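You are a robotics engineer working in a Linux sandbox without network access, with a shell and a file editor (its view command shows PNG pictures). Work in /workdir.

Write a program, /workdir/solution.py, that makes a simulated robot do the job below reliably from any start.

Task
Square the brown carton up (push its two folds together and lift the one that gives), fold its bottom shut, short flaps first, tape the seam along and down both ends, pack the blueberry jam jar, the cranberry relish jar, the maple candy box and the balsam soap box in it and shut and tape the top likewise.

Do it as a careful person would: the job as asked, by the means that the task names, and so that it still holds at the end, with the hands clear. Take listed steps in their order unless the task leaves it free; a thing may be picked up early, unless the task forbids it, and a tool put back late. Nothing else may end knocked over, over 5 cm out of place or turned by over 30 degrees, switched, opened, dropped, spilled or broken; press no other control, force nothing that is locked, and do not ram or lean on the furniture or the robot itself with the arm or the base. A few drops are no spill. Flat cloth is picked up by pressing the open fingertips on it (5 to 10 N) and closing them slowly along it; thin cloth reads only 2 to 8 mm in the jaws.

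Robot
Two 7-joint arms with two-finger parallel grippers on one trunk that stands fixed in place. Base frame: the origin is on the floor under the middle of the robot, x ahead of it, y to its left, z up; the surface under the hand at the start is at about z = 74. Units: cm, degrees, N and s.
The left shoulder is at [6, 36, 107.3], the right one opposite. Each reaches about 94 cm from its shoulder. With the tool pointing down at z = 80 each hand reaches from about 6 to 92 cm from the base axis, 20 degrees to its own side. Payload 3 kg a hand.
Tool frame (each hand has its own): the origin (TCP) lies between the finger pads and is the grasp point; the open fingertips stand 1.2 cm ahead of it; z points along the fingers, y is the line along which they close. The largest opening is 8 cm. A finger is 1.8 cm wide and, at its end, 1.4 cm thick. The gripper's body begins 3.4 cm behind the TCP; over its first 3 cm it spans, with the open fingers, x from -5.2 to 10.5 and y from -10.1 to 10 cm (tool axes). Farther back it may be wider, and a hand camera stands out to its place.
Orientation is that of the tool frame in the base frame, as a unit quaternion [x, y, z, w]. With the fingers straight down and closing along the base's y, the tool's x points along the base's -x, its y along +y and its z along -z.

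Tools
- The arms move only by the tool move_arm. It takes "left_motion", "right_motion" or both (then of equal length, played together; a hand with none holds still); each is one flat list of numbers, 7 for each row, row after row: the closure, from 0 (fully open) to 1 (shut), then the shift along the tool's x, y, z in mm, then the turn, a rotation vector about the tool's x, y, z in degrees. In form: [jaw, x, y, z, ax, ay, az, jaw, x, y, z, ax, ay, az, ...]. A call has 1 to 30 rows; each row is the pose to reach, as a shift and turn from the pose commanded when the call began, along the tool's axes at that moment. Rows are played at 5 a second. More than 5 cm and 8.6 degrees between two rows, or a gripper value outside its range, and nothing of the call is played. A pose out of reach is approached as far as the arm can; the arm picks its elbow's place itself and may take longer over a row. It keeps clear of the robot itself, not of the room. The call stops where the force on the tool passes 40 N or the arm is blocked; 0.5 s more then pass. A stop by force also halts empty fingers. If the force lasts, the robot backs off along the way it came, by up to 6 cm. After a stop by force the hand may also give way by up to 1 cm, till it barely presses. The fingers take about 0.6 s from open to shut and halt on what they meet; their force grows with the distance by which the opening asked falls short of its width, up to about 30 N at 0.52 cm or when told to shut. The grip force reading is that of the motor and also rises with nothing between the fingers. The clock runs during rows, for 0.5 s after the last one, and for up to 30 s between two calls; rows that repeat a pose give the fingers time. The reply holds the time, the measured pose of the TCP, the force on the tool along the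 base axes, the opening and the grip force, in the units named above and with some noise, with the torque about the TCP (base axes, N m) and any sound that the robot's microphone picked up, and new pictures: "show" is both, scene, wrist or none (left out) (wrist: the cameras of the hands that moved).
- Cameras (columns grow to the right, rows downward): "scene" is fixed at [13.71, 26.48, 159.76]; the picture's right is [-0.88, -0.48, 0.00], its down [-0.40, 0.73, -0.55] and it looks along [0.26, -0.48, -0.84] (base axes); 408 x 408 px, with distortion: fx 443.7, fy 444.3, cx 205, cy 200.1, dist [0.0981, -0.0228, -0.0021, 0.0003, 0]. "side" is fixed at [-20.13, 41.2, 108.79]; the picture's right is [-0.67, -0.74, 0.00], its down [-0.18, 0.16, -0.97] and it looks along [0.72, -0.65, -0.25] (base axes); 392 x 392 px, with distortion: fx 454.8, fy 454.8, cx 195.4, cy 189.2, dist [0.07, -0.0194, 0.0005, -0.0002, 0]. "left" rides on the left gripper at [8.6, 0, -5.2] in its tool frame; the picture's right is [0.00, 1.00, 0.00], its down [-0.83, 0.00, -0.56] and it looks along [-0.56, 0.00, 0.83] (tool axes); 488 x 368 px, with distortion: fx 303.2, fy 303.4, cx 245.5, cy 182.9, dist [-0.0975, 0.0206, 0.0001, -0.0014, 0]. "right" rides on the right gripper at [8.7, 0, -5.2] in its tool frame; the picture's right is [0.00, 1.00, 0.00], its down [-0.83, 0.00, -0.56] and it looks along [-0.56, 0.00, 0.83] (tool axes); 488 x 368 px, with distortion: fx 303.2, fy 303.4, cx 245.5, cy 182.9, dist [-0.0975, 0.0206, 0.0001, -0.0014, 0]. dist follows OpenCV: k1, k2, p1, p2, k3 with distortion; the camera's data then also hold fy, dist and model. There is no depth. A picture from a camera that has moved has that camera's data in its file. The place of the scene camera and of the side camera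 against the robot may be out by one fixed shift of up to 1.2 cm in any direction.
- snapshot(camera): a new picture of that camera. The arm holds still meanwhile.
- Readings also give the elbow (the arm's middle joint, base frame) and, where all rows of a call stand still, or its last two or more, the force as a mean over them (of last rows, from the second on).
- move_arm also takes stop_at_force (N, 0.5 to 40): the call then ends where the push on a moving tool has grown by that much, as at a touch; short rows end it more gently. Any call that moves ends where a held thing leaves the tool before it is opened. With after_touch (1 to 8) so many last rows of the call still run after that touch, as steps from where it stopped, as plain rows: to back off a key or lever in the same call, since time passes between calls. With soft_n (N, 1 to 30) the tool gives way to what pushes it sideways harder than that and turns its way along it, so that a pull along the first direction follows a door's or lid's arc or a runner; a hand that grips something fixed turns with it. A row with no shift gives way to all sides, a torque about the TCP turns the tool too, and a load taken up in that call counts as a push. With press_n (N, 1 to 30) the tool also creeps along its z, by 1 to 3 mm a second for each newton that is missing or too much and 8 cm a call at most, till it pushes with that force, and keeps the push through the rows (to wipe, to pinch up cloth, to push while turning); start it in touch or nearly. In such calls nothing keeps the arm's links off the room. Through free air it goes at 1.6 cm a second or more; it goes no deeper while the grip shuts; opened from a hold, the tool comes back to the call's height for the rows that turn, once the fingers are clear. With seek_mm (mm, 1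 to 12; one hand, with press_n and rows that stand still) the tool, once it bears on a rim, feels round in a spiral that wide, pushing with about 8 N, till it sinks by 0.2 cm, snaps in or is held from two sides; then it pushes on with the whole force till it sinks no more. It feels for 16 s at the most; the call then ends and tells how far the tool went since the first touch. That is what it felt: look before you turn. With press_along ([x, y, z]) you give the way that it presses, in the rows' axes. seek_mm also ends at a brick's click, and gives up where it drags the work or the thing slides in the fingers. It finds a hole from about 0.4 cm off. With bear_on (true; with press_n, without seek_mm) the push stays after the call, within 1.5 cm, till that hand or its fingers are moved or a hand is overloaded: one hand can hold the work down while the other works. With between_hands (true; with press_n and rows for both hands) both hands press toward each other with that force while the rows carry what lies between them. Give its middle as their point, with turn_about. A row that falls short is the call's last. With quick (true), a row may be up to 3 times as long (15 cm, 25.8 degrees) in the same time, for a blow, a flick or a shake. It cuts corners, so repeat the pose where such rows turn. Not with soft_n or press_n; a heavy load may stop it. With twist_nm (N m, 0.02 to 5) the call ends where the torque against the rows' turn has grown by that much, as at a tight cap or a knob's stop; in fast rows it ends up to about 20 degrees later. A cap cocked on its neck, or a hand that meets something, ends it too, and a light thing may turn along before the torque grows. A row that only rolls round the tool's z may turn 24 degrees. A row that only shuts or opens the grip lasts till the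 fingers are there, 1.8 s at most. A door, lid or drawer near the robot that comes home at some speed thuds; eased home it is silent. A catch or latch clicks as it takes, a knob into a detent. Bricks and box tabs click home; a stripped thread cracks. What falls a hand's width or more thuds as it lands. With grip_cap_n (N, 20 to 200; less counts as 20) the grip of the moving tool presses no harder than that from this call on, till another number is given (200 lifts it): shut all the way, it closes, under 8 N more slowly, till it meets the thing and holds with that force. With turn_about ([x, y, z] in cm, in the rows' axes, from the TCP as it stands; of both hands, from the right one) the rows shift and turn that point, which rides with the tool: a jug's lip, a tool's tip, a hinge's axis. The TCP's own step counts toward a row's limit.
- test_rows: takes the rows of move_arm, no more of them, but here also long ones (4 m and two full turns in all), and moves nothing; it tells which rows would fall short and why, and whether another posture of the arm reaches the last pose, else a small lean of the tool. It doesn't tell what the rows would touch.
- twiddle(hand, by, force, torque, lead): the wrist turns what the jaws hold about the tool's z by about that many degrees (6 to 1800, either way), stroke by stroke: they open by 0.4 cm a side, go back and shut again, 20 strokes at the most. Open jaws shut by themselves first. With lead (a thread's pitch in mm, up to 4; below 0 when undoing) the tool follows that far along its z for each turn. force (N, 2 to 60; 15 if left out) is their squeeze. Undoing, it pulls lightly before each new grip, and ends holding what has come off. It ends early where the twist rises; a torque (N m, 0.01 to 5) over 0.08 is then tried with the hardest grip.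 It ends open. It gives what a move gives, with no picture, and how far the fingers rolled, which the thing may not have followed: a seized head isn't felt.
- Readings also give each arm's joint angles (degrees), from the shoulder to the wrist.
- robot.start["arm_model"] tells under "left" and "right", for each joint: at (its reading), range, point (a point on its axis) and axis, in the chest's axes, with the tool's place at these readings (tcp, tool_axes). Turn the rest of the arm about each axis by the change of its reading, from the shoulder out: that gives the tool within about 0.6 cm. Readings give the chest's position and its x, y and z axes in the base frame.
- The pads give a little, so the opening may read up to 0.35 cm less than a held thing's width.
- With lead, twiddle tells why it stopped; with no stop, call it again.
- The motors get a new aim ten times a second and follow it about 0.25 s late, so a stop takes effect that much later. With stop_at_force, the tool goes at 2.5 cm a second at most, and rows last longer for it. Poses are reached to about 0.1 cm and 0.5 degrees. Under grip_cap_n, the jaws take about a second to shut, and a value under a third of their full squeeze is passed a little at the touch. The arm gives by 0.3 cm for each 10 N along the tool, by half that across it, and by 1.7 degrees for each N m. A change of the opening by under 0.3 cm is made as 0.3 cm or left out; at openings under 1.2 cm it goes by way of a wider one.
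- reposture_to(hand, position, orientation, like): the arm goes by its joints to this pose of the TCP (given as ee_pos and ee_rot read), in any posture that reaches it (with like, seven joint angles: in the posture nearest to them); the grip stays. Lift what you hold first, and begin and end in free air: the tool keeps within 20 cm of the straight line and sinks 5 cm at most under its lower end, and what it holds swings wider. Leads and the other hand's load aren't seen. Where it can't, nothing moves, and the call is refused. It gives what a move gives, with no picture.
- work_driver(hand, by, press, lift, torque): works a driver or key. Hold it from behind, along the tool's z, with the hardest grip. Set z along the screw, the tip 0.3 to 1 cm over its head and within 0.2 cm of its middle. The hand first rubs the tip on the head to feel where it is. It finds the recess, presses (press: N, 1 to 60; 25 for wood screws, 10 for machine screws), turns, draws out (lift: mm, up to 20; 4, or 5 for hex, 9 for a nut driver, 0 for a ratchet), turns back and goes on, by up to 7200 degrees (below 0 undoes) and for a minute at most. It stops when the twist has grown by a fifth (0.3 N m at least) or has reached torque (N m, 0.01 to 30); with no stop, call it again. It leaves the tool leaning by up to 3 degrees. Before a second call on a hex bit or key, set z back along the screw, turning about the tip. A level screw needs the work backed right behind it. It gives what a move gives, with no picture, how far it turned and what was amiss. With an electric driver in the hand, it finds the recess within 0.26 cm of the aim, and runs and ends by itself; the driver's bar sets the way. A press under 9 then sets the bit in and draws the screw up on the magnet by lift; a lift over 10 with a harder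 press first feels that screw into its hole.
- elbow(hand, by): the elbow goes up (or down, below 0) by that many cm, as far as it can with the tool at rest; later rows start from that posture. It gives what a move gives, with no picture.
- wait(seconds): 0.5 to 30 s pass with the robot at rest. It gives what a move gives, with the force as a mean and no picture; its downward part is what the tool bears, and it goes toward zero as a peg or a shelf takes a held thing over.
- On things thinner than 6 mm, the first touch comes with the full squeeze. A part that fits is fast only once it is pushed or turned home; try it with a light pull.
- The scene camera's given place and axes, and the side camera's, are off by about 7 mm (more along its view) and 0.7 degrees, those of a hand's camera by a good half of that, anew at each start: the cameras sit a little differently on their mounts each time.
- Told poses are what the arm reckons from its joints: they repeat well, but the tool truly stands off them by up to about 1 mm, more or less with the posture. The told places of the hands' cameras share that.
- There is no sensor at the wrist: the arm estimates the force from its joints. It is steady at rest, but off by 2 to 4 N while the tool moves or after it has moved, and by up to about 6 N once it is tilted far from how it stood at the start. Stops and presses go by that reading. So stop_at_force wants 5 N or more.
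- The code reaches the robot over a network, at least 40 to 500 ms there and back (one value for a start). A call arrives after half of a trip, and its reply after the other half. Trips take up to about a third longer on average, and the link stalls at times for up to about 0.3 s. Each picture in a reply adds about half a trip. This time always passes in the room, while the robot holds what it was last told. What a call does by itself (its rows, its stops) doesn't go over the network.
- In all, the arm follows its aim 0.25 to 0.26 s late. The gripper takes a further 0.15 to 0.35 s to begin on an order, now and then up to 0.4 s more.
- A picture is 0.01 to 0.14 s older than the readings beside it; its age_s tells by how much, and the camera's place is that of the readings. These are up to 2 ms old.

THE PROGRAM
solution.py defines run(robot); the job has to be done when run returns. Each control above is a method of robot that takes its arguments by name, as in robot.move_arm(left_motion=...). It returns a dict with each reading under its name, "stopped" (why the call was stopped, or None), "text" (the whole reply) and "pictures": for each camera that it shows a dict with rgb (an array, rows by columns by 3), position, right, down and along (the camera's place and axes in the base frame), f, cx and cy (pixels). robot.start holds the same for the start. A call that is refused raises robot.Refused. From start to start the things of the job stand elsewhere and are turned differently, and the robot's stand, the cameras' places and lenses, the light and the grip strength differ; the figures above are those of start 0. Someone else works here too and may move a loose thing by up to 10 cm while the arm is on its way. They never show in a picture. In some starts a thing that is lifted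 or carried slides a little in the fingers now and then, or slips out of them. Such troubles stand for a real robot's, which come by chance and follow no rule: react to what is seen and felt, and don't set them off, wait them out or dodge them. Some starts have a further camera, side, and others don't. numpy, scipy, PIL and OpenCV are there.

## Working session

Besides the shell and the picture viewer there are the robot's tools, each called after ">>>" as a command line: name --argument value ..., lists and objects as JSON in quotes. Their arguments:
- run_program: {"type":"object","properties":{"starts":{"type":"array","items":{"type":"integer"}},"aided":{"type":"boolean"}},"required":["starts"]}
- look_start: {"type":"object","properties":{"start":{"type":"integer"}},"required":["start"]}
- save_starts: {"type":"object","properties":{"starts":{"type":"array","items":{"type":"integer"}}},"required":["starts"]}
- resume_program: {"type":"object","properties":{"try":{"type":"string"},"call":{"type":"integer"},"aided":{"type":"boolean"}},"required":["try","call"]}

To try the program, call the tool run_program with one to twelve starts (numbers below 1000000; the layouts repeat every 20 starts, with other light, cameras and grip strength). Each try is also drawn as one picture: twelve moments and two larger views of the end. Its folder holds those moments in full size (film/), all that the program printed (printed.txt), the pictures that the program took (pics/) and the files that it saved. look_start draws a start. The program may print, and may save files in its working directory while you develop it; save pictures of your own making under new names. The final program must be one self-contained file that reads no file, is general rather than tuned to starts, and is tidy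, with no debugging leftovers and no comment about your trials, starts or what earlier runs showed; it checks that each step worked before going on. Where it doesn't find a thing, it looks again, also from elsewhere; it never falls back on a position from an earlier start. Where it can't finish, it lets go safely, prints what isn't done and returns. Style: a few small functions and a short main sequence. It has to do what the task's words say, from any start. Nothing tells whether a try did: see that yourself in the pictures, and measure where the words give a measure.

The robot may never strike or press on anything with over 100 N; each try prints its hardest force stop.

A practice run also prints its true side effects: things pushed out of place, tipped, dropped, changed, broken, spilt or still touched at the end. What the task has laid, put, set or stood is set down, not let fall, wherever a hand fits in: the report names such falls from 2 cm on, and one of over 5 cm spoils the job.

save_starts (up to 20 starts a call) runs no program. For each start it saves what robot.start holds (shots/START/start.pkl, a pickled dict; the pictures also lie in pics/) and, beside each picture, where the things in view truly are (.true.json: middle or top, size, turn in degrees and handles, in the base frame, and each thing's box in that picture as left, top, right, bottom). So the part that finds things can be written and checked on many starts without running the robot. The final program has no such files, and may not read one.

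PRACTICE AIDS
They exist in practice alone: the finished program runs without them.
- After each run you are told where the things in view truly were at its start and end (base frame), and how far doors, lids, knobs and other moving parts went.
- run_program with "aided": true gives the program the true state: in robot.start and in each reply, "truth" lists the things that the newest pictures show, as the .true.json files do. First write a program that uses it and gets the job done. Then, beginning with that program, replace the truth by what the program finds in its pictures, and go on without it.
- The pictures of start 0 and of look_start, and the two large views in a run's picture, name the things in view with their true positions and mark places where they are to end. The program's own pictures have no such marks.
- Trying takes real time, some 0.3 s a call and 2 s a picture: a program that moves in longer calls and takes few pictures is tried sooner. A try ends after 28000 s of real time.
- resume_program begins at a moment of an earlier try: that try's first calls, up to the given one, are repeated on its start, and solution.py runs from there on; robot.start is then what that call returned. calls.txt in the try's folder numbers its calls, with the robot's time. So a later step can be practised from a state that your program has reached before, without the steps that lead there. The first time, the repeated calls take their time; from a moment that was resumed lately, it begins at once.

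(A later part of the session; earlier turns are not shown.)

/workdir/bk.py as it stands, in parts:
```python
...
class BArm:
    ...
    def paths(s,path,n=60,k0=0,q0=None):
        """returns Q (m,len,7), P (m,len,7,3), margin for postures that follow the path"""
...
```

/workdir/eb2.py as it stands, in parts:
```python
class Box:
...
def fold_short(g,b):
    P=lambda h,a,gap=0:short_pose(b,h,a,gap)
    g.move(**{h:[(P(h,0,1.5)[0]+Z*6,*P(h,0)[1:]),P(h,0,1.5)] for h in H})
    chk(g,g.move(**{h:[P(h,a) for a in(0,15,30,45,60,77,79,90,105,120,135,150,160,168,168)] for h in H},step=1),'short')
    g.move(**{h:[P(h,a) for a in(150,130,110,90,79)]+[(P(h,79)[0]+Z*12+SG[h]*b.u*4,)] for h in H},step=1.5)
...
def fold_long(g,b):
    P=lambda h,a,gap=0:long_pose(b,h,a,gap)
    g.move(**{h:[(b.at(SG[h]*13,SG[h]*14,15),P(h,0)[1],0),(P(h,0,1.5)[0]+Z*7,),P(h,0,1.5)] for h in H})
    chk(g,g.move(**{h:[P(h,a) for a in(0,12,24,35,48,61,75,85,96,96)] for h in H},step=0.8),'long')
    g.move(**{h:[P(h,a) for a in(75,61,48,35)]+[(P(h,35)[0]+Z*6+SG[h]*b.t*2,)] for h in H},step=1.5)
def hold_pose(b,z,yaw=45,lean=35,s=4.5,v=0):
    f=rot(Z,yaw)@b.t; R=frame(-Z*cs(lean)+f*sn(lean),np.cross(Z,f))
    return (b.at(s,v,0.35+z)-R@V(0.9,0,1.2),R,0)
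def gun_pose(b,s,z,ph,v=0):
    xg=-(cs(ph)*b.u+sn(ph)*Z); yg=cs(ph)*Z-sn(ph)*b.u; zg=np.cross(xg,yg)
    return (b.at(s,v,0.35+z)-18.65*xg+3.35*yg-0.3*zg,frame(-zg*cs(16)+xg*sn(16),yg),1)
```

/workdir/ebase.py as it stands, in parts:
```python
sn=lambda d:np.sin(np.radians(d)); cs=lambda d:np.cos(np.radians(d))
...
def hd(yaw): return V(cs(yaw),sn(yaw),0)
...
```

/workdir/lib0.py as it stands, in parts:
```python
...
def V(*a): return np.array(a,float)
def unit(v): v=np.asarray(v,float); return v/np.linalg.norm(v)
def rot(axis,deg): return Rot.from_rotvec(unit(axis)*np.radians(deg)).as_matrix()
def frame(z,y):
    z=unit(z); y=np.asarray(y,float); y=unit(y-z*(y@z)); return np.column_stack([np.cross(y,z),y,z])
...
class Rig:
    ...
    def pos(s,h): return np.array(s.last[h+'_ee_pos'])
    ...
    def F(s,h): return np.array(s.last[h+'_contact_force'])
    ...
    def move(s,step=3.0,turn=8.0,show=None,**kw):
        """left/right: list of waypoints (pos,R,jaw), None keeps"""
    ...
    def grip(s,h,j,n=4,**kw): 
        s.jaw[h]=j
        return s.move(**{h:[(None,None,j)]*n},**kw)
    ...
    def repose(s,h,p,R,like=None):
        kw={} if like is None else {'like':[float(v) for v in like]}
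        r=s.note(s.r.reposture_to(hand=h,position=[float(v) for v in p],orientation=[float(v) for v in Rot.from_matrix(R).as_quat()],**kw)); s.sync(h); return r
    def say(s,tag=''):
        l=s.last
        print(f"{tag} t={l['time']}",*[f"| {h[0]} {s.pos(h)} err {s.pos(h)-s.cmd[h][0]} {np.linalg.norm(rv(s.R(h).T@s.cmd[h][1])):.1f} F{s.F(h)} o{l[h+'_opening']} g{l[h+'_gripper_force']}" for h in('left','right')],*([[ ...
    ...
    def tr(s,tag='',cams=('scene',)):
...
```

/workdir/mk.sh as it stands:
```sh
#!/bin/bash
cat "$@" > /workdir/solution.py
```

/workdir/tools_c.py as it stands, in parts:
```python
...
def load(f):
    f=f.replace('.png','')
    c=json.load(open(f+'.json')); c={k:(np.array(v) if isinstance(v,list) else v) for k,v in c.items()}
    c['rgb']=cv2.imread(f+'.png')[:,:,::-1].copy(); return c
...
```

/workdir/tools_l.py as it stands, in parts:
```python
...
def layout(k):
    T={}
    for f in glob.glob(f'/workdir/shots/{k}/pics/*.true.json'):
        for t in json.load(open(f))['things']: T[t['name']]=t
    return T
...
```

View /workdir/start0/pics/000_scene.png

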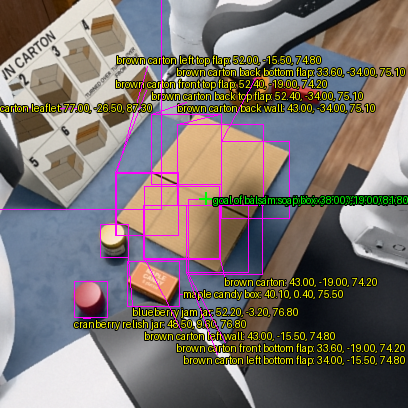

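```bash
cd /workdir && cat runs/024_start14/calls.txt | cut -c1-150 | tail -40; cat tools_l.py tools_c.py tools_m.py; ls runs/025_start14 runs/025_start14/film
```

```text
28 57.2 s snapshot
29 58.3 s move_arm
30 60.5 s move_arm
31 60.8 s snapshot
32 62.1 s move_arm
33 62.4 s snapshot
34 62.8 s snapshot
35 63.2 s snapshot
36 64.7 s move_arm
37 70.3 s reposture_to
38 73.3 s move_arm
39 75.7 s move_arm
40 79.7 s move_arm
41 81.7 s move_arm
42 82.8 s move_arm
43 83.1 s snapshot
44 85.0 s move_arm
45 90.2 s move_arm
46 93.8 s move_arm
47 94.1 s snapshot
48 97.9 s move_arm
49 102.3 s move_arm
50 105.4 s move_arm
51 105.7 s snapshot
52 110.1 s move_arm
53 112.4 s move_arm
54 114.8 s move_arm
55 115.0 s snapshot
56 118.3 s move_arm
57 120.7 s move_arm
58 123.7 s move_arm
59 125.4 s wait
60 125.7 s snapshot
61 126.0 s snapshot
62 132.9 s move_arm
63 136.1 s move_arm
64 137.9 s wait
65 138.2 s snapshot
66 138.6 s snapshot
67 138.9 s snapshot
import json,glob,numpy as np,cv2
def layout(k):
    T={}
    for f in glob.glob(f'/workdir/shots/{k}/pics/*.true.json'):
        for t in json.load(open(f))['things']: T[t['name']]=t
    return T
if __name__=='__main__':
    S=3.0; ims=[]
    for k in range(20):
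        T=layout(k); im=np.full((250,400,3),255,np.uint8)
        P=lambda x,y:(int((50-y)*S),int((95-x)*S))
        for x in range(20,100,10): cv2.line(im,P(x,50),P(x,-90),(225,225,225)); cv2.putText(im,str(x),P(x,50),0,0.3,(0,0,0))
        for y in range(-80,50,10): cv2.line(im,P(10,y),P(95,y),(225,225,225) if y else (150,150,150))
        def box(c,yaw,x0,x1,y0,y1,col):
            a=np.radians(yaw); u=np.array([np.cos(a),np.sin(a)]); v=np.array([-u[1],u[0]])
            cv2.polylines(im,[np.array([P(*(np.array(c[:2])+u*x+v*y)) for x,y in((x0,y0),(x1,y0),(x1,y1),(x0,y1))])],True,col,1)
        row=[]
        for n,t in T.items():
            if n=='brown carton': box(t['centre'],t['yaw'],-11,26,-13,13,(0,100,180)); box(t['centre'],t['yaw'],-11,11,-5.5,5.5,(0,100,180))
            elif 'carton' in n and 'centre' in t and 'size' in t: box(t['centre'],t['yaw'],-t['size'][0]/2,t['size'][0]/2,-t['size'][1]/2,t['size'][1]/2,(90,90,90))
            elif 'carton' in n: continue
            elif 'gun' in n: box(t['centre'],t['yaw'],-15.3,15.3,-6.2,6.2,(0,0,255))
            elif 'centre' in t: box(t['centre'],t['yaw'],-t['size'][0]/2,t['size'][0]/2,-t['size'][1]/2,t['size'][1]/2,(0,150,0))
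        print(k,{n.split()[-2][:4]+n.split()[-1][:1]:(t['centre'][:2],t['yaw']) for n,t in T.items() if 'size' in t and 'centre' in t})
        cv2.putText(im,str(k),(370,20),0,0.6,(0,0,0),2); cv2.rectangle(im,(0,0),(399,249),(0,0,0)); ims.append(im)
    from tools_m import mont
    mont(ims,'tmp/a.png',4,1)
import cv2, json, numpy as np
from tools_m import mont
def load(f):
    f=f.replace('.png','')
    c=json.load(open(f+'.json')); c={k:(np.array(v) if isinstance(v,list) else v) for k,v in c.items()}
    c['rgb']=cv2.imread(f+'.png')[:,:,::-1].copy(); return c
def project(c,P):
    P=np.asarray(P,float); d=P-c['position']; z=d@c['along']; x=d@c['right']/z; y=d@c['down']/z
    k1,k2,p1,p2,k3=c['dist']; r2=x*x+y*y; s=1+r2*(k1+r2*(k2+r2*k3))
    return np.stack([c['f']*(x*s+2*p1*x*y+p2*(r2+2*x*x))+c['cx'],c['fy']*(y*s+p1*(r2+2*y*y)+2*p2*x*y)+c['cy']],-1)
def ray(c,uv):
    K=np.array([[c['f'],0,c['cx']],[0,c['fy'],c['cy']],[0,0,1]])
    n=cv2.undistortPoints(np.asarray(uv,float).reshape(-1,1,2),K,np.array(c['dist'],float)).reshape(-1,2)
    return n[:,:1]*c['right']+n[:,1:]*c['down']+c['along']
def onz(c,uv,z):
    d=ray(c,uv); return c['position']+d*((z-c['position'][2])/d[:,2:])
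def rect(c,o,ex,ey,xr,yr,ppc=30,grid=1):
    xs=np.arange(xr[0],xr[1],1/ppc); ys=np.arange(yr[1],yr[0],-1/ppc)
    P=np.array(o)+xs[None,:,None]*np.array(ex)+ys[:,None,None]*np.array(ey)
    uv=project(c,P).astype(np.float32)
    im=cv2.remap(c['rgb'][:,:,::-1],uv[...,0],uv[...,1],cv2.INTER_CUBIC).copy()
    if grid:
        ov=im.copy()
        for x in np.arange(np.ceil(xr[0]),xr[1],grid):
            u=int((x-xr[0])*ppc); cv2.line(ov,(u,0),(u,im.shape[0]),(255,255,255),1); cv2.putText(im,f'{x:g}',(u+1,10),0,0.35,(0,255,255),1)
        for y in np.arange(np.ceil(yr[0]),yr[1],grid):
            v=int((yr[1]-y)*ppc); cv2.line(ov,(0,v),(im.shape[1],v),(255,255,255),1); cv2.putText(im,f'{y:g}',(0,v-1),0,0.35,(0,255,255),1)
        im=cv2.addWeighted(im,0.75,ov,0.25,0)
    return im
import cv2, numpy as np, sys
def mont(files, out, cols=2, scale=2, labels=None):
    ims=[cv2.imread(f) if isinstance(f,str) else f for f in files]
    ims=[cv2.resize(i,None,fx=scale,fy=scale,interpolation=cv2.INTER_CUBIC if scale>=1 else cv2.INTER_AREA) for i in ims]
    h=max(i.shape[0] for i in ims); w=max(i.shape[1] for i in ims)
    rows=(len(ims)+cols-1)//cols
    M=np.zeros((rows*h,cols*w,3),np.uint8)
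    for k,i in enumerate(ims):
        r,c=divmod(k,cols); M[r*h:r*h+i.shape[0],c*w:c*w+i.shape[1]]=i
        if labels: cv2.putText(M,str(labels[k]),(c*w+4,r*h+16),0,0.55,(0,255,255),2)
    cv2.imwrite(out,M)
if __name__=='__main__':
    out=sys.argv[1]; cols=int(sys.argv[2]); sc=float(sys.argv[3]); f=sys.argv[4:]
    mont(f,out,cols,sc,[x.split('/')[-1][:-4] for x in f])
runs/025_start14:
calls.txt
film
film.png
pics
printed.txt
solution.py

runs/025_start14/film:
00_62s.png
01_76s.png
02_90s.png
03_98s.png
04_112s.png
05_133s.png
06_142s.png
07_148s.png
08_152s.png
09_154s.png
10_160s.png
11_163s.png
```

```bash
cd /workdir && python3 - <<'E'
from tools_l import layout
import pickle,numpy as np
for k in range(20):
    T=layout(k); S=pickle.load(open(f'shots/{k}/start.pkl','rb'))
    f=lambda n:(tuple(round(v) for v in T[n]['centre'][:2])+(round(T[n]['yaw']),)) if n in T else None
    lf=[n for n in T if 'leaflet' in n]
    print(k,'cart',f('brown carton'),T['brown carton']['centre'][2] if 'brown carton' in T else 0,'gun',f('red tape gun'),'leaf',f(lf[0]) if lf else None,*[f(n) for n in('blueberry jam jar','cranberry relish jar','maple candy box','balsam soap box')],np.round(S['chest position'],1))
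S=pickle.load(open(f'shots/14/start.pkl','rb'))
print(S['arm_model']['right'])
E
grep -n "STOP\|TEXT" runs/026_start14/printed.txt runs/027_start14/printed.txt | cut -c1-400; tail -5 runs/027_start14/printed.txt | cut -c1-300
```

```text
0 cart (43, -19, -90) 74.2 gun None leaf (77, -26, -90) (52, -3, -174) (48, 10, 71) (40, 0, -177) (35, 9, -167) [  0.    0.  107.3]
1 cart None 0 gun (47, -52, 12) leaf (82, -12, -91) (59, 10, 61) (58, 22, -40) (43, 9, 104) (41, 21, 179) [  0.    0.  107.3]
2 cart (39, -18, -86) 74.2 gun (44, -55, 22) leaf (75, -20, -94) (53, 1, -85) (54, 10, -114) (37, 2, -63) (39, 14, 29) [ -0.    0.  107.3]
3 cart None 0 gun (43, -60, 25) leaf (74, -33, -82) (50, -2, -100) (47, 15, -37) (37, 0, 63) (35, 13, -128) [ -0.   -0.  107.3]
4 cart (40, -11, -101) 74.2 gun None leaf (72, -17, -97) (52, 14, 64) (52, 26, -179) (41, 10, 135) (37, 20, -4) [ -0.   -0.  107.3]
5 cart (44, -11, -97) 74.2 gun None leaf (75, -16, -97) (49, 14, 161) (54, 26, -32) (31, 10, 90) (37, 24, 124) [  0.   -0.  107.3]
6 cart (61, -20, -106) 74.2 gun None leaf None (74, 4, 84) (74, 14, -109) (60, 4, 170) (56, 18, 60) [  0.   -0.  107.3]
7 cart (42, -10, -81) 74.2 gun None leaf (77, -22, -100) (52, 8, -65) (52, 16, -77) (32, 9, 148) (43, 13, -65) [  0.   -0.  107.3]
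8 cart (42, -15, -80) 74.2 gun (48, -50, 24) leaf (82, -14, -100) (58, 3, -20) (55, 13, 150) (39, 4, -80) (45, 17, 51) [ -0.    0.  107.3]
9 cart (39, -10, -11) 74.2 gun (45, -37, 14) leaf (78, -11, -97) (50, 14, -41) (54, 30, 58) (33, 12, 161) (39, 24, -111) [ -0.    0.  107.3]
10 cart (43, -14, -90) 74.2 gun None leaf (77, -22, -90) (51, 2, 144) (54, 17, -132) (37, 4, 136) (32, 15, 59) [ -0.    0.  107.3]
11 cart (48, -4, -90) 74.2 gun None leaf (82, -12, -90) (52, 15, 102) (53, 24, -40) (36, 19, 67) (44, 30, -169) [  0.    0.  107.3]
12 cart (48, -18, -91) 74.2 gun None leaf (78, -17, -76) (59, 3, -84) (54, 14, -173) (39, -1, -167) (41, 16, -128) [  0.    0.  107.3]
13 cart (42, -30, -62) 74.2 gun (47, -64, 19) leaf None (60, -6, -173) (57, 9, -96) (38, -7, 148) (43, 4, -96) [  0.    0.  107.3]
14 cart (48, -18, -94) 74.2 gun None leaf None (63, 6, 159) (64, 15, -90) (42, 3, -137) (45, 17, -153) [ -0.    0.  107.3]
15 cart (48, -15, -69) 74.2 gun None leaf None (56, 11, -106) (52, 21, 79) (42, 10, -136) (40, 24, 1) [ -0.   -0.  107.3]
16 cart (44, -18, -93) 74.2 gun None leaf (82, -26, -90) (59, -2, 32) (56, 17, -167) (44, 1, -15) (47, 12, -48) [ -0.    0.  107.3]
17 cart (51, -10, -104) 74.2 gun None leaf None (53, 10, -164) (59, 27, -134) (40, 9, -102) (44, 22, 72) [ -0.   -0.  107.3]
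18 cart (43, -14, -90) 74.2 gun (44, -54, 10) leaf (77, -22, -90) (47, 8, 122) (54, 16, 85) (31, 6, -172) (32, 15, 115) [ -0.    0.  107.3]
19 cart (54, -26, -100) 74.2 gun (52, -61, 2) leaf None (60, -7, 143) (58, 5, 168) (43, -2, 170) (43, 8, -155) [ -0.   -0.  107.3]
{'at': [6.17, -27.03, 6.18, 145.07, 3.18, 61.9, 10.22], 'range': [[-164.0, 164.0], [-99.0, 99.0], [-164.0, 164.0], [6.0, 174.0], [-164.0, 164.0], [-33.0, 179.0], [-209.0, 119.0]], 'point': [[6.0, -36.0, 0.0], [6.0, -36.0, 0.0], [-8.28, -37.54, 28.15], [-1.11, -35.88, 31.88], [35.96, -28.75, 21.03], [35.96, -28.75, 21.03], [44.62, -27.2, 10.33]], 'axis': [[0.0, 0.0, 1.0], [-0.1076, 0.9942, 0.0], [-0.4519, -0.0489, 0.8907], [-0.2023, 0.9781, -0.0489], [0.868, 0.1559, -0.4715], [-0.1768, 0.9843, 0.0], [-0.0005, -0.0001, -1.0]], 'slides': [False, False, False, False, False, False, False], 'tcp': [44.61, -27.2, 0.33], 'tool_axes': [[-1.0, 0.0006, 0.0005], [0.0006, 1.0, -0.0001], [-0.0005, -0.0001, -1.0]]}
runs/026_start14/printed.txt:1:TEXT ['right hand out of reach, approached as far as the arm can: row 4 (row 4: the arm would meet the other arm; short by 1.4 cm and 5.0 degrees)']
runs/026_start14/printed.txt:3:TEXT ['right hand out of reach, approached as far as the arm can: row 2 (row 2: the arm would meet the other arm; short by 0.6 cm and 1.0 degrees)', 'the right upper arm leant on something, up to 6 N']
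runs/027_start14/printed.txt:1:TEXT ['left hand out of reach, approached as far as the arm can: row 1 (row 1: the arm would meet the other arm; short by 1.1 cm and 0.0 degrees)']
runs/027_start14/printed.txt:4:TEXT ['right hand out of reach, approached as far as the arm can: row 5 (row 5: the arm is stretched; short by 1.3 cm and 5.0 degrees)']
runs/027_start14/printed.txt:6:STOP stopped in row 1 (left hand): the force on the tool passed its limit at 52 N (the readings are from after the stop); the commanded pose is now the measured one ['the right upper arm leant on something, up to 29 N']
                     ~~^^^^^^^^^^^^^^^^^^^^^^^^^^^^^^^^^^^^^^^^^^
  File "solution.py", line 238, in go
    assert not r['stopped']
           ^^^^^^^^^^^^^^^^
AssertionError
```

```bash
cd /workdir && python3 - <<'E'
from tools_l import layout
for k in(0,4,9):
    T=layout(k)
    for n,t in T.items():
        if 'leaflet' in n or 'gun' in n: print(k,t)
E
python3 tools_m.py tmp/a.png 2 1.3 shots/4/pics/*scene.png shots/4/pics/*right.png start0/pics/000_side.png $(ls runs/025_start14/film/11*.png)
```

```text
0 {'name': 'carton leaflet', 'centre': [77.0, -26.5, 87.3], 'size': [42.0, 19.3, 26.5], 'yaw': -90.0, 'tilt': 0, 'foot_top_z': [74.0, 100.5], 'box': [-7, 102, 132, 363]}
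4 {'name': 'carton leaflet', 'centre': [72.4, -17.2, 87.3], 'size': [42.0, 19.3, 26.5], 'yaw': -97.0, 'tilt': 0, 'foot_top_z': [74.0, 100.5], 'box': [-8, 203, 88, 362]}
9 {'name': 'red tape gun', 'centre': [45.2, -37.3, 76.9], 'size': [30.7, 12.5, 5.8], 'yaw': 14.0, 'tilt': 0, 'foot_top_z': [74.0, 79.8], 'handles': [[36.6, -41.3, 76.9]]}
9 {'name': 'carton leaflet', 'centre': [77.7, -10.6, 87.3], 'size': [42.0, 19.3, 26.5], 'yaw': -97.0, 'tilt': 0, 'foot_top_z': [74.0, 100.5], 'box': [-8, 209, 182, 380]}
```

View /workdir/tmp/a.png

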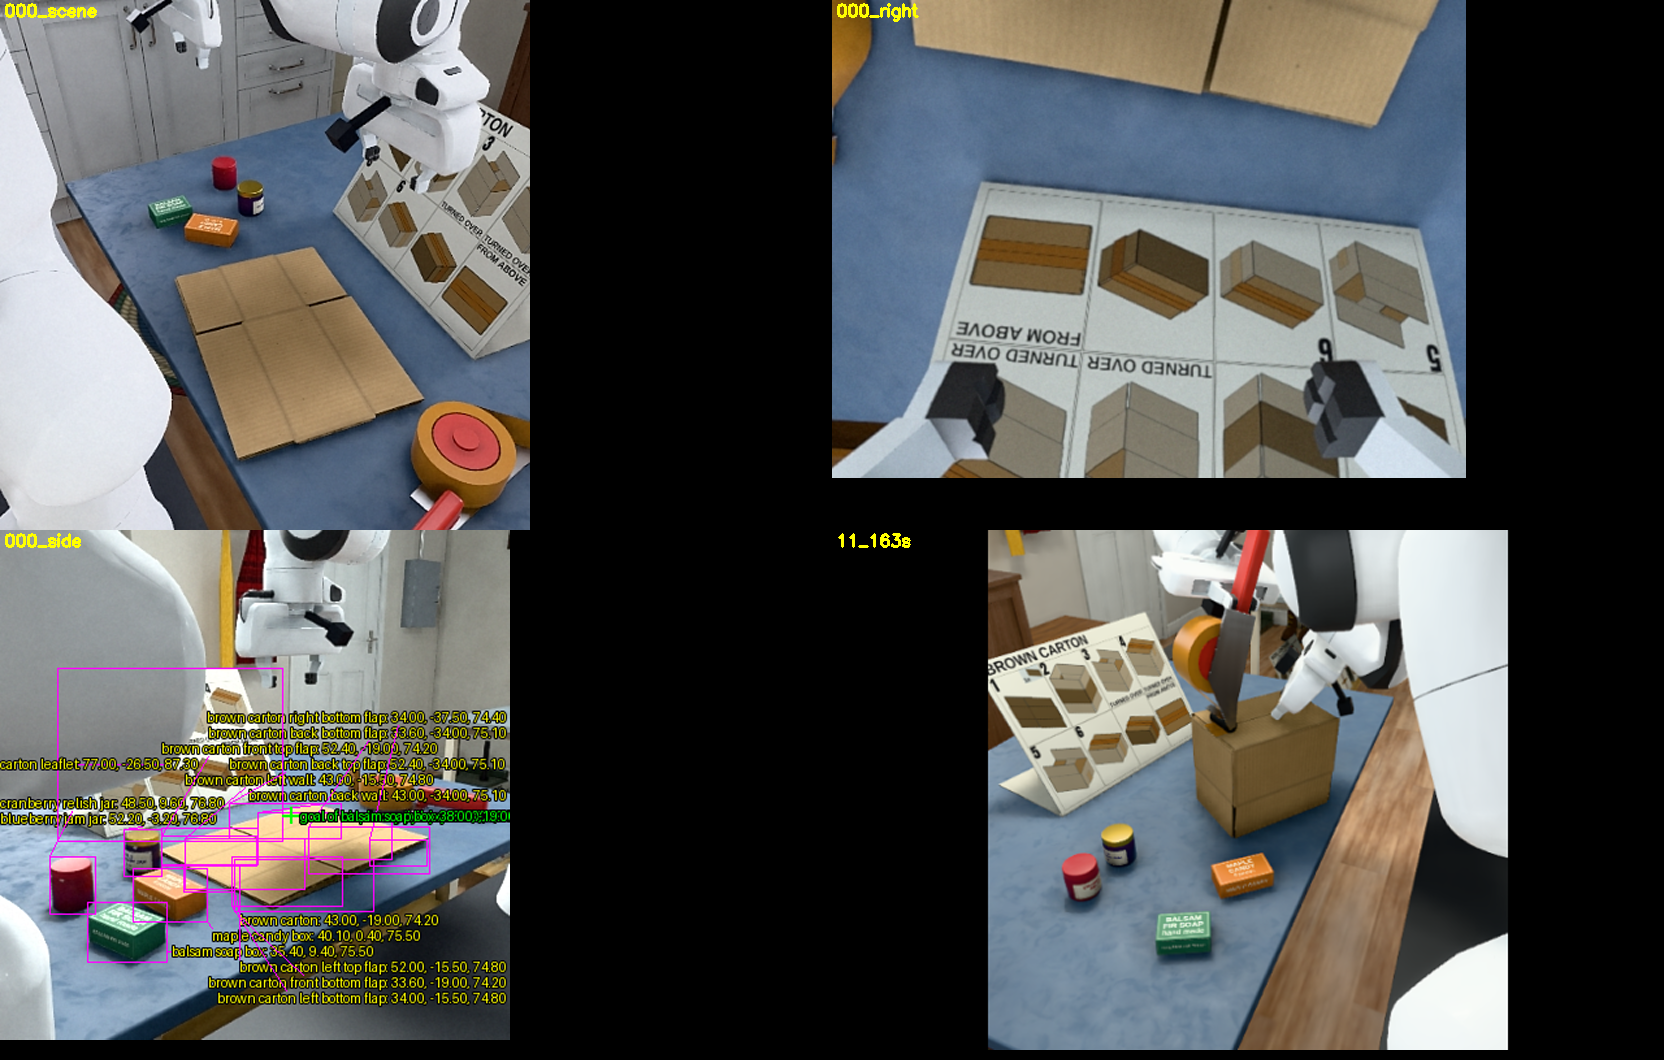

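```bash
cd /workdir
cat > sc.py <<'E'
from bk import *
exec(open('/workdir/eb2.py').read())
H=('left','right'); SG={'left':-1,'right':1}
HAND=np.array([[0,-7.5,-6.5,3.2],[0,-2.5,-6.5,3.2],[0,2.5,-6.5,3.2],[0,7.5,-6.5,3.2],[9,0,-6,2.5],[-3.5,0,-5,2],[0,0,-12,4.8],[0,0,-17,4.8],[0,0,-23,4.8]])
def spheres(P,path):
    """P (m,n,7,3) -> (m,n,k,3), r"""
    out=[];r=[]
    for a,b,k,rr in((1,2,4,6.5),(2,3,1,6.5),(3,4,5,5.8)):
        for t in np.arange(1,k+1)/k: out.append(P[:,:,a]*(1-t)+P[:,:,b]*t); r.append(rr)
    for x in HAND:
        out.append(np.broadcast_to(np.array([p[0]+p[1]@x[:3] for p in path]),out[0].shape)); r.append(x[3])
    return np.stack(out,2),np.array(r)
def room(Sp,r,lx):
    n=unit(V(-26.5,0,19.3)); top=V(lx+9.65,0,100.5); d=Sp-top; d[...,1]=0
    along=d@unit(V(19.3,0,26.5)); dist=np.where(along<0,d@n,np.linalg.norm(d,axis=-1))
    leaf=(dist-r).min((1,2))
    tab=(Sp[...,2]-74-r).min((1,2))
    trunk=(np.hypot(np.maximum(Sp[:,:,5:,0]-0,0),np.maximum(np.abs(Sp[:,:,5:,1])-25,0))-14-r[5:]).min((1,2))
    return leaf,tab,trunk
def gpath(b,f0=125):
    W=[(-15,-5.5,f0),(-12.55,-5.5,f0),(-12.55,-3.5,(f0+90)/2),(-12.55,-2,90),(-11,1.2,95),(-8,1.2,95),(-5,1.2,95),(0,1.2,90),(4,1.2,85),(11,1.2,70),(12.2,.6,50),(12.55,-0.3,35),(12.55,-5.5,30),(12.55,-5.5,48),(12.55,-5.5,66),(16,-3,66)]
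    return [gun_pose(b,*w) for w in W]
if __name__=='__main__':
    import sys
    from multiprocessing import Pool
    def job(a):
        x,y,d,f0=a; res=[]
        for zt in(92.65,85.45):
            path=gpath(Box((x,y),d,zt),f0); r=BA['right'].paths(path,40,6)
            if r is None: return a,None
            Q,P,m=r; Sp,rr=spheres(P,path); lf,tb,tk=room(Sp,rr,72)
            sc=np.minimum(np.minimum(m/2,lf),np.minimum(tb,tk)); i=sc.argmax(); res.append((sc[i],m[i],lf[i],tk[i],*P[i,1,3]))
        return a,np.array(res)
    A=[(x,y,d,f0) for f0 in(125,95) for d in(120,150,180,210,240,270,300) for x in(36,42,48,54) for y in(-30,-20,-10,0,10)]
    with Pool() as p: R=p.map(job,A)
    R=dict(R)
    for f0 in(125,95):
      print('f0',f0,' cols y=-30..10 for x=36|42|48|54')
      for d in(120,150,180,210,240,270,300):
        print(d,' | '.join(' '.join('  .' if R[x,y,d,f0] is None else '%3.0f'%R[x,y,d,f0][:,0].min() for y in(-30,-20,-10,0,10)) for x in(36,42,48,54)))
E
nproc; time OMP_NUM_THREADS=1 python3 sc.py
```

```text
2
f0 125  cols y=-30..10 for x=36|42|48|54
120   .   . -19   .   . |   .   . -19   .   . |   . -18 -13  -6   . |   .  -5 -12   0   .
150   .   .   . -19 -19 |   .   .   .   . -16 |   .   .   .   .   . |   .   .   .   .   .
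180   .   .   .   .   . |   .   .   .   .   . |   .   .   .   .   . |   .   .   .   .   .
210  -0   .   .   .   . |  -5  -5   .   .   . |   .   .   .   .   . |   .   .   .   .   .
240   3   3   3   .   . |  -2  -2   .   .   . |   .   .   .   .   . |   .   .   .   .   .
270  10  10   8   .   . |   7   7   .   .   . |   2   .   .   .   . |   .   .   .   .   .
300   1   1   1   .   . |  -4  -4  -4   .   . |   .   .   .   .   . |   .   .   .   .   .
f0 95  cols y=-30..10 for x=36|42|48|54
120   .   . -19   .   . |   .   . -19   .   . |   . -18 -13   .   . |   .  -5 -12   0   .
150   .   .   . -19 -19 |   .   .   . -16 -16 |   .   .   .   . -10 |   .   .   .   .   .
180   .   .   .   .   . |   .   .   .   .   . |   .   .   .   .   . |   .   .   .  -7  -8
210   5   .   .   .   . |   6   0   .   .   . |   2   2  -7   .  -2 |  -3  -3  -3   .   .
240  10  10   6   1   0 |   6   6   3   2   . |   1   1   1   .   . |  -0   .   .   .   .
270  10  10   8   8   . |   7   7   7   .   . |   2   2   .   .   . |  -3   .   .   .   .
300   1   1   1   1   . |  -4  -4  -4   .   . |   .   .   .   .   . |   .   .   .   .   .
real	0m13.955s
user	0m26.666s
sys	0m0.132s
```

```bash
cd /workdir && cat > sc2.py <<'E'
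from sc import *
from multiprocessing import Pool
def clear(SA,ra,SB,rb):
    # SA (m,n,k,3), SB (l,n2,k,3) -> (m,l)
    A=SA.reshape(len(SA),-1,3); B=SB.reshape(len(SB),-1,3); RA=np.tile(ra,SA.shape[1]); RB=np.tile(rb,SB.shape[1])
    return np.array([(np.linalg.norm(a[None,:,None]-B[:,None],axis=-1)-RA[None,:,None]-RB[None,None]).min((1,2)) for a in A])
def thin(Q,P,m):
    keep=[]
    for i in np.argsort(-m):
        if all(np.abs(Q[i,0]-Q[j,0]).max()>12 for j in keep): keep.append(i)
    return Q[keep],P[keep],m[keep]
def job(a):
    x,y,d,f0=a; res=[]
    for zt in(92.65,85.45):
        b=Box((x,y),d,zt); path=gpath(b,f0); r=BA['right'].paths(path,50,6)
        if r is None: return a,None
        Q,P,m=thin(*r); Sp,rr=spheres(P,path); lf,tb,tk=room(Sp,rr,72 if x<46 else 88)
        sc=np.minimum(np.minimum(m/2,lf+2),np.minimum(tb,tk)); out=[]
        for poses,sl in(([[hold_pose(b,z,yw,le,7) for z in(-0.8,5)] for yw,le in((-40,35),(-55,20),(40,25))],slice(0,7)),([[hold_pose(b,z,0,42,s,-5.5) for z in(-0.8,3)] for s in(-3,)],slice(6,None))):
            bb=np.full(len(Q),-30.);bi=np.zeros(len(Q),int);be=np.zeros((len(Q),3))
            for k,pl in enumerate(poses):
                r=BA['left'].paths(pl,30)
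                if r is None: continue
                QL,PL,mL=thin(*r); SL,rl=spheres(PL,pl); _,tb,tk=room(SL,rl,72)
                s=np.minimum(clear(Sp[:,sl],rr,SL,rl),np.minimum(mL/2,np.minimum(tb,tk+3))[None])
                w=s.max(1)>bb; bi[w]=k; be[w]=PL[s.argmax(1),0,3][w]; bb=np.maximum(bb,s.max(1))
            out.append((bb,bi,be))
        tot=np.minimum(sc,np.minimum(out[0][0],out[1][0])); i=tot.argmax()
        res.append((tot[i],sc[i],out[0][0][i],out[0][1][i],out[1][0][i],*P[i,1,3],*out[0][2][i]))
    return a,np.array(res)
if __name__=='__main__':
    A=[(x,y,d,f0) for f0 in(120,) for d in(240,255,270) for x in(36,40,44,48) for y in(-34,-28,-22,-16,-10)]
    with Pool() as p: R=dict(p.map(job,A))
    for d in(240,255,270):
        print(d,' | '.join(' '.join('  .' if R[x,y,d,120] is None else '%3.0f'%R[x,y,d,120][:,0].min() for y in(-34,-28,-22,-16,-10)) for x in(36,40,44,48)))
    for a in sorted([a for a in A if R[a] is not None],key=lambda a:-R[a][:,0].min())[:8]: print(a,R[a].round().astype(int).tolist())
E
time OMP_NUM_THREADS=1 python3 sc2.py
```

```text
240   3   3   2   0   0 |   2   3   2   1  -1 |  -1  -1  -2   .   . |  -7   .   .   .   .
255   1   1   1   1   0 |   1   1   0  -1   . |  -2  -4  -5   .   . |  -5  -7   .   .   .
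270   0 -17 -17 -17 -17 |   0  -1 -17 -17   . |   1  -2  -4  -7   . |  -0  -4  -7   .   .
(36, -34, 240, 120) [[3, 4, 4, 0, 3, 31, -42, 128, 23, 13, 123], [3, 6, 4, 0, 3, 29, -23, 126, 19, 9, 121]]
(36, -28, 240, 120) [[3, 6, 4, 0, 3, 34, -44, 123, 29, 19, 124], [3, 4, 4, 0, 3, 31, -28, 127, 25, 15, 123]]
(40, -28, 240, 120) [[4, 4, 4, 0, 7, 36, -43, 119, 25, 17, 126], [3, 3, 4, 0, 7, 35, -36, 121, 27, 16, 121]]
(40, -34, 240, 120) [[2, 7, 2, 0, 7, 34, -46, 121, 21, 12, 123], [3, 3, 4, 0, 7, 35, -40, 122, 22, 10, 119]]
(36, -22, 240, 120) [[2, 2, 4, 0, 3, 35, -41, 121, 28, 23, 128], [2, 3, 2, 0, 3, 30, -22, 125, 29, 20, 124]]
(40, -22, 240, 120) [[2, 2, 2, 0, 7, 34, -31, 124, 30, 24, 126], [3, 3, 4, 0, 7, 35, -30, 121, 31, 21, 123]]
(44, -34, 270, 120) [[1, 11, 1, 0, 1, 29, -25, 128, 16, 7, 119], [3, 7, 3, 0, 3, 31, -25, 126, 18, 7, 115]]
(40, -28, 255, 120) [[1, 1, 1, 0, 5, 36, -40, 119, 24, 16, 125], [2, 7, 2, 0, 5, 35, -34, 122, 26, 15, 121]]
real	0m10.438s
user	0m19.439s
sys	0m0.263s
```

```bash
cd /workdir
cat > e16.py <<'E'
def gp(b,s,z,ph,fs=0,fz=0):
    """roller centre at (s,z) while the carton pushes it with (fs,fz)"""
    l=V(18.65*cs(ph)-3.35*sn(ph),18.65*sn(ph)+3.35*cs(ph)); m=V(-l[1],l[0]); F=V(fs,fz)
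    e=0.04*F+0.00055*m*(m@F)
    return gun_pose(b,s-e[0],z-e[1],ph)
def ok(g,r,tag=''):
    g.say(tag); assert not r['stopped'] and 'out of reach' not in r['text']
def prep(g):
    g.tr('',('side','scene')); T=g.truth
    fl={h:T[f'brown carton {h} bottom flap'] for h in H}
    ax=V(*fl['left']['axis']); n=np.cross(ax,Z)
    P={h:V(*fl[h]['pivot'][:2],98.3) for h in H}
    R=frame(-Z,-n)
    g.move(left=[(g.pos('left')+Z*6,None,0.6)]); g.repose('left',P['left']+Z*8,R,[17,12,5,104,-1,64,22])
    g.move(left=[(P['left']+Z*6,R,0.6),(P['left'],R,0.6)],right=[(P['right']+Z*6,R,0.6),(P['right'],R,0.6)],step=2)
    g.move(left=[(None,None,1)]*5,right=[(None,None,1)]*5)
    def at(c,yaw,th,z):
        u=hd(yaw); w=rot(Z,th)@u; return {h:(V(*c,z)+u*SG[h]*11+np.cross(Z,w)*-SG[h]*0.17,frame(-Z,np.cross(Z,w)),1) for h in H}
    c=(40,-28)
    W=[at((44,-21),-90,90,98.8),at((43,-23),-100,95,98.8),at((42,-25),-110,100,98.8),at(c,-120,103,98.8),at(c,-120,90,98.8),at(c,-120,90,98.3)]
    ok(g,g.move(**{h:[w[h] for w in W] for h in H},step=1.5,turn=5))
    g.move(left=[(None,None,0.6)]*4,right=[(None,None,0.6)]*4)
    g.move(**{h:[(g.cmd[h][0]+Z*4,)] for h in H})
    b=Box(c,-120,92.65)
    fold_short(g,b); fold_long(g,b); g.tr('long',('side',))
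    gc=V(53.19,-55.7,76.7); gx=hd(23.3); gy=np.cross(Z,gx); grip=gc-4.5*gx-1.8*gy; R=frame(-Z*cs(15)+gx*sn(15),gy)
    g.move(right=[(b.at(20,20,15),),(grip+Z*22,R,0.4)])
    ok(g,g.move(left=[hold_pose(b,8,-40,35,7),hold_pose(b,5,-40,35,7)]))
    ok(g,g.move(left=[hold_pose(b,-0.9,-40,35,7)],step=0.8)); g.tr('hold',('side',))
    ok(g,g.move(right=[(grip-R[:,2]*5,),(grip,)],step=2)); g.grip('right',1,6); g.say()
    ok(g,g.move(right=[(grip+Z*2,),(grip+Z*15,)],step=1.5)); g.tr('lift',('side',))
    p=gun_pose(b,-16,8,90)
    ok(g,g.move(right=[(grip+Z*36,),(b.at(5,16,30),p[1]),(b.at(-15,8,29),),p],step=2.5,turn=6)); g.tr('up',('side','scene'))
def run(robot):
    g=Rig(robot); prep(g); taping(g)
def taping(g):
    g.joints=False; g.tr('',('side',)); t=g.truth['brown carton']; print(t,g.truth.get('brown carton inside'))
    b=Box(g.truth['brown carton inside']['top'][:2],-120,92.65)
    g.jaw['left']=0; B=np.array([b.u,b.t,Z])
    def go(W,tag,cams=('side',),**kw):
        r=g.move(right=[gp(b,*w) for w in W],**kw); F=g.F('right'); e=g.pos('right')-g.cmd['right'][0]; T=np.array(r['right_wrist_torque'])
        print(tag,W[-1],'F',B@F,'T',(B@T)[1].round(2),'o',r['right_opening'],'FL',B@g.F('left'),np.round(r['right_elbow']))
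        if cams: g.tr('   ',cams); t=g.truth.get('red tape gun'); t and print('    gun',B@(V(*t['centre'])-g.pos('right')),[n for n in g.truth if 'tape' in n])
        assert not r['stopped'] and 'out of reach' not in r['text']
    go([(-16,6,105),(-15,-5.5,120),(-13.2,-5.5,120)],'pre',(),step=1.5)
    for f in(2,4,6): go([(-12.55,-5.5,120,-f)]*2,'wall',(),step=0.4)
    go([(-12.55,-4.5,120,-4,-2)],'up',('scene',),step=0.4)
    go([(-12.55,-3,105,-3,-2),(-12.55,-2,90,-3,-2)],'up',(),step=1,turn=4)
    go([(-12.55,-0.3,90,-3,-2)],'up',('scene',),step=0.5)
    go([(-12.2,0.6,90,-3,0),(-11.6,1.15,95,-3,3),(-11,1.25,100,-3,6)],'edge',(),step=0.5,turn=4)
    go([(-8,1.2,100,-2,8)],'top',(),step=0.6)
    go([(-5,1.2,100,-2,8)],'top',('scene','side'),step=0.6)
    ok(g,g.move(left=[hold_pose(b,2.5,-40,35,7)],step=1)); g.tr('lifted',('side',))
    ok(g,g.move(left=[hold_pose(b,2.5,-40,35,6,-5.5),hold_pose(b,2.5,0,42,-2,-5.5),hold_pose(b,-0.7,0,42,-2,-5.5)],step=1.5)); g.tr('side',('scene',))
    go([(4,1.2,90,-2,8)],'top',(),step=0.8)
    go([(11,1.2,70,-2,8)],'top',step=0.8,turn=4)
    go([(11.6,1.1,60,0,8),(12.2,0.6,45,4,6),(12.55,-0.3,35,6,3)],'edge',step=1,turn=4)
    go([(12.55,-3,30,6,2),(12.55,-5.5,30,6,2)],'down',step=0.6)
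    for ph in(45,52,58,66): go([(12.55,-5.5,ph,4,2)],'cut',step=1,turn=3)
    go([(14,-5.5,66),(16,-3,66),(18,6,66)],'away',('side','scene'),step=0.7)
E
./mk.sh lib0.py ebase.py eb2.py e16.py
```

```text
(no output)
```

>>> resume_program --try "019_start14" --call 33 --aided true

```text
start 14: the program crashed; ended at 97 s after 14 calls; force stops 2, the hardest at 55 N; side effects: gift carton back bottom is still touched; picture: runs/028_start14/film.png
truly, at the start (base frame, cm): brown carton middle [47.6, -17.6, 74.2], turned -94.0 degrees; blueberry jam jar middle [63.4, 6.1, 76.8], turned 159.0 degrees; brown carton inside top [42.7, -17.3, 81.8], turned -94.0 degrees; cranberry relish jar middle [64.2, 14.7, 76.8], turned -90.0 degrees; maple candy box middle [42.0, 3.3, 75.5], turned -137.0 degrees; balsam soap box middle [44.9, 17.2, 75.5], turned -153.0 degrees; brown carton back wall middle [46.5, -32.6, 75.1], turned to 178.0 degrees (shut 90.0, open 0.0); brown carton back bottom flap middle [37.1, -31.9, 75.1], turned to 0.0 degrees (shut 90.0, open 0.0); brown carton right wall middle [46.2, -36.1, 74.4], turned to 2.0 degrees (shut 90.0, open 0.0); brown carton back top flap middle [55.8, -33.3, 75.1], turned to 0.0 degrees (shut 90.0, open 0.0); brown carton right bottom flap middle [37.2, -35.4, 74.4], turned to -0.0 degrees (shut 90.0, open 0.0); brown carton left wall middle [47.9, -14.1, 74.8], turned to 2.0 degrees (shut 90.0, open 0.0); brown carton front bottom flap middle [38.3, -16.9, 74.2], turned to 0.0 degrees (shut 90.0, open 0.0); brown carton left bottom flap middle [38.9, -13.4, 74.8], turned to 0.0 degrees (shut 90.0, open 0.0); brown carton right top flap middle [55.2, -36.8, 74.4], turned to -0.0 degrees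 (shut 90.0, open 0.0); brown carton front top flap middle [57.0, -18.3, 74.2], turned to 0.0 degrees (shut 90.0, open 0.0)
truly, at the end (base frame, cm): brown carton middle [33.3, -25.2, 87.2], turned -107.0 degrees; blueberry jam jar middle [63.4, 6.1, 76.8], turned 159.0 degrees; brown carton inside top [40.6, -27.5, 92.1], turned -107.0 degrees; cranberry relish jar middle [64.2, 14.7, 76.8], turned -90.0 degrees; maple candy box middle [42.0, 3.3, 75.5], turned -137.0 degrees; balsam soap box middle [44.9, 17.2, 75.5], turned -153.0 degrees; brown carton front bottom flap middle [33.4, -25.2, 96.5], turned to 1.4 degrees (shut 90.0, open 0.0); brown carton back bottom flap middle [47.8, -29.8, 96.5], turned to 2.2 degrees (shut 90.0, open 0.0); brown carton right bottom flap middle [37.9, -36.3, 95.6], turned to 32.1 degrees (shut 90.0, open 0.0); brown carton left bottom flap middle [43.1, -19.3, 95.1], turned to 43.5 degrees (shut 90.0, open 0.0); brown carton back wall middle [47.9, -29.9, 87.2], turned to 90.6 degrees (shut 90.0, open 0.0); brown carton right wall middle [37.3, -38.2, 87.1], turned to 89.4 degrees (shut 90.0, open 0.0); brown carton left wall middle [43.9, -16.8, 87.2], turned to 89.4 degrees (shut 90.0, open 0.0); brown carton front top flap middle [33.4, -25.2, 77.8], turned to 1.4 degrees (shut 90.0, open 0.0); brown carton back top flap middle [48.0, -29.9, 77.8], turned to -1.0 degrees (shut 90.0, open 0.0); brown carton left top flap middle [43.9, -16.8, 78.2], turned to 0.0 degrees (shut 90.0, open 0.0)
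truly, parts that move: brown carton back wall turns from 90 (shut) to 0 (open) degrees: 178 at the start, 90.1 to 178 on the way, 90.6 at the end; brown carton back bottom flap turns from 90 (shut) to 0 (open) degrees: 0 at the start, 0 to 2.2 on the way, 2.2 at the end; brown carton right wall turns from 90 (shut) to 0 (open) degrees: 2 at the start, 2 to 89.9 on the way, 89.4 at the end; brown carton back top flap turns from 90 (shut) to 0 (open) degrees: 0 at the start, -1 to 1 on the way, -1 at the end; brown carton right bottom flap turns from 90 (shut) to 0 (open) degrees: -0 at the start, -0.1 to 63.8 on the way, 32.1 at the end; brown carton left wall turns from 90 (shut) to 0 (open) degrees: 2 at the start, 2 to 89.9 on the way, 89.4 at the end; brown carton front bottom flap turns from 90 (shut) to 0 (open) degrees: 0 at the start, 0 to 1.4 on the way, 1.4 at the end; brown carton left bottom flap turns from 90 (shut) to 0 (open) degrees: 0 at the start, -0.1 to 87.9 on the way, 43.5 at the end
2 | l [ 45.53 -18.33  98.25] err [-0.05 -0.   -0.05] 0.3 F[-1.1 -1.9  1.2] o0.33 g25.0 | r [ 34.35 -37.72  98.35] err [-0.06 -0.05  0.05] 0.1 F[-0.8 -1.7 -2.2] o0.33 g24.9 [38, 27, 18, 95, -10, 59, 30] [-3, -44, 0, 171, 0, 53, 27]
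TEXT ["right hand out of reach, approached as far as the arm can: row 12 (row 12: the arm would meet the robot's body; short by 0.8 cm and 0.0 degrees)"]
TEXT ["right hand out of reach, approached as far as the arm can: row 12 (row 12: the arm would meet the robot's body; short by 0.8 cm and 0.0 degrees)"]
short t=90.0 | l [ 46.46 -16.78  93.82] err [0. 0. 0.] 0.0 F[-2.7 -4.3  7. ] o8.01 g0.1 | r [ 33.63 -39.05  94.48] err [0. 0. 0.] 0.0 F[1.5 0.9 3.5] o8.01 g0.1 [32, 28, 21, 104, 3, 45, 17] [35, -70, -67, 174, -57, 62, 56]
TEXT ["right hand out of reach, approached as far as the arm can: row 1 (row 1: the arm would meet the robot's body; short by 1.2 cm and 0.0 degrees)"]
TEXT ["right hand out of reach, approached as far as the arm can: row 1 (row 1: the arm would meet the robot's body; short by 1.2 cm and 0.0 degrees)"]
STOP stopped in row 15 (right hand): the force on the tool passed its limit at 49 N (the readings are from after the stop); the commanded pose is now the measured one []
STOP stopped in row 4 (right hand): the force on the tool passed its limit at 55 N (the readings are from after the stop); the commanded pose is now the measured one []
long t=96.4 | l [ 31.27 -22.99  99.39] err [0. 0. 0.] 0.0 F[-0.7 -0.9  0.8] o8.01 g0.0 | r [ 49.02 -33.18 100.67] err [0. 0. 0.] 0.0 F[ 1.1 -1.   4.4] o7.99 g0.0 [45, 15, 25, 118, -50, 34, 77] [102, -46, -93, 118, -17, 94, 56]
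Traceback (most recent call last):
  File "solution.py", line 260, in run
    g=Rig(robot); prep(g); taping(g)
                  ~~~~^^^
  File "solution.py", line 250, in prep
    fold_short(g,b); fold_long(g,b); g.tr('long',('side',))
                     ~~~~~~~~~^^^^^
  File "solution.py", line 218, in fold_long
    chk(g,g.move(**{h:[P(h,a) for a in(0,12,24,35,48,61,75,85,96,96)] for h in H},step=0.8),'long')
    ~~~^^^^^^^^^^^^^^^^^^^^^^^^^^^^^^^^^^^^^^^^^^^^^^^^^^^^^^^^^^^^^^^^^^^^^^^^^^^^^^^^^^^^^^^^^^^^
  File "solution.py", line 199, in chk
    g.say(tag); assert not r['stopped']
                       ^^^^^^^^^^^^^^^^
AssertionError
```

```bash
cd /workdir && grep -n "short\|long" runs/024_start14/printed.txt | cut -c1-260; ls runs/024_start14/film runs/023_start14/film; cat e12.py | head -30; python3 tools_m.py tmp/a.png 3 1 runs/023_start14/film/0[4-9]*.png
```

```text
4:short t=90.2 | l [55.97 -8.65 89.36] err [-0.1  -0.18  0.17] 0.4 F[-3.4 -4.3  3.3] o8.01 g0.0 | r [ 39.99 -31.41  89.29] err [0.06 0.12 0.1 ] 0.2 F[1.9 3.5 0.3] o8.01 g0.0 [23, 34, 19, 100, 2, 47, 2] [15, -16, -7, 170, 22, 19, 22]
5:short babo=0 bato=0 bawa=91 frbo=0 lebo=84 leto=0 lewa=89 ribo=84 rito=-0 riwa=89 ([41.7, -15.4, 87.1], -125.0, 90) ([48.0, -19.8, 92.1], -125.0)
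6:long t=102.3 | l [ 45.59 -18.37  94.36] err [-0.11  0.02  0.34] 0.6 F[-3.5 -0.8  8.5] o8.01 g0.1 | r [ 50.66 -21.9   94.37] err [ 0.15 -0.14  0.34] 0.2 F[ 0.6 -6.5  5.8] o8.01 g0.1 [24, 26, 29, 115, -59, 22, 64] [13, 14, -6, 121, 27, 79, 29]
7:long babo=46 bato=-0 bawa=91 frbo=46 frto=2 lebo=88 lewa=89 ribo=88 rito=-0 riwa=89 ([41.4, -15.2, 87.1], -125.0, 90) ([47.7, -19.6, 92.1], -125.0)
runs/023_start14/film:
00_112s.png
01_118s.png
02_124s.png
03_124s.png
04_149s.png
05_159s.png
06_169s.png
07_179s.png
08_192s.png
09_192s.png
10_202s.png
11_207s.png

runs/024_start14/film:
00_62s.png
01_63s.png
02_70s.png
03_76s.png
04_82s.png
05_90s.png
06_105s.png
07_112s.png
08_121s.png
09_133s.png
10_139s.png
11_139s.png
def run(robot):
    g=Rig(robot); g.joints=False
    c=V(45,-19.95,0); u=hd(-90)
    def push(h,al,lean=12,r=3.6,gap=0):
        n=-SG[h]*u; hinge=c-n*11+Z*92.3
        R=frame(-Z*cs(lean)+n*sn(lean),Y); s=np.sign(R[:,1]@n)
        p=hinge+r*(Z*cs(al)+n*sn(al))+(0.35+gap)*(Z*sn(al)-n*cs(al))
        return (p-R@V(0,s*4,1.2),R,0)
    def go(seq,tag,**kw):
        r=g.move(**{h:[push(h,a) for a in seq] for h in H},step=1.0,**kw); g.say(tag); g.tr(tag,('side',)); return r
    go([75,90,105,120,130,140,150,160,168,168],168)
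    go([150,130,110,90,75,60],'back')
    g.move(**{h:[(g.cmd[h][0]+SG[h]*u*4+Z*12,)] for h in H})
    c=V(45,-19.95,92.65); N={'left':X,'right':-X}; LE={'left':30,'right':40}
    def push(h,al,r,gap=0):
        n=N[h]; lean=LE[h]; hinge=c-n*7.5
        R=frame(-Z*cs(lean)+n*sn(lean),Y); s=np.sign(R[:,0]@n)
        p=hinge+r*(Z*cs(al)+n*sn(al))+(0.35+gap)*(Z*sn(al)-n*cs(al))
        y=0.9 if al<90-lean else -0.9
        return (p-R@V(s*y,0,1.2),R,0)
    pre={h:push(h,0,5.5,1.5) for h in H}
    g.move(left=[(V(30,-5,108),pre['left'][1])],right=[(V(58,-32,108),pre['right'][1])])
    g.move(**{h:[(pre[h][0]+Z*7,pre[h][1],0),pre[h]] for h in H})
    for seq in([0,8,16,24,35],[48,61,75],[85,91,91]):
        r=g.move(**{h:[push(h,a,5.5 if a<60 else 4.5) for a in seq] for h in H},step=0.8); g.say(seq[-1]); g.tr(seq[-1],('side',))
        if r['stopped']: return
    g.move(**{h:[push(h,a,5.5 if a<60 else 4.5) for a in(75,61,48,35,25)] for h in H},step=0.8); g.tr('back',('side',))
    g.move(left=[(g.cmd['left'][0]+Z*6,)],right=[(g.cmd['right'][0]+X*3+Z*6,)]); g.move(right=[(V(45,-52,105),DOWN,0)],show='both'); g.tr('free',('side',))
    def hold(z,yaw=50,lean=30,s=4.5):
        a=hd(yaw-90); R=frame(-Z*cs(lean)+hd(yaw)*sn(lean),-a)
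```

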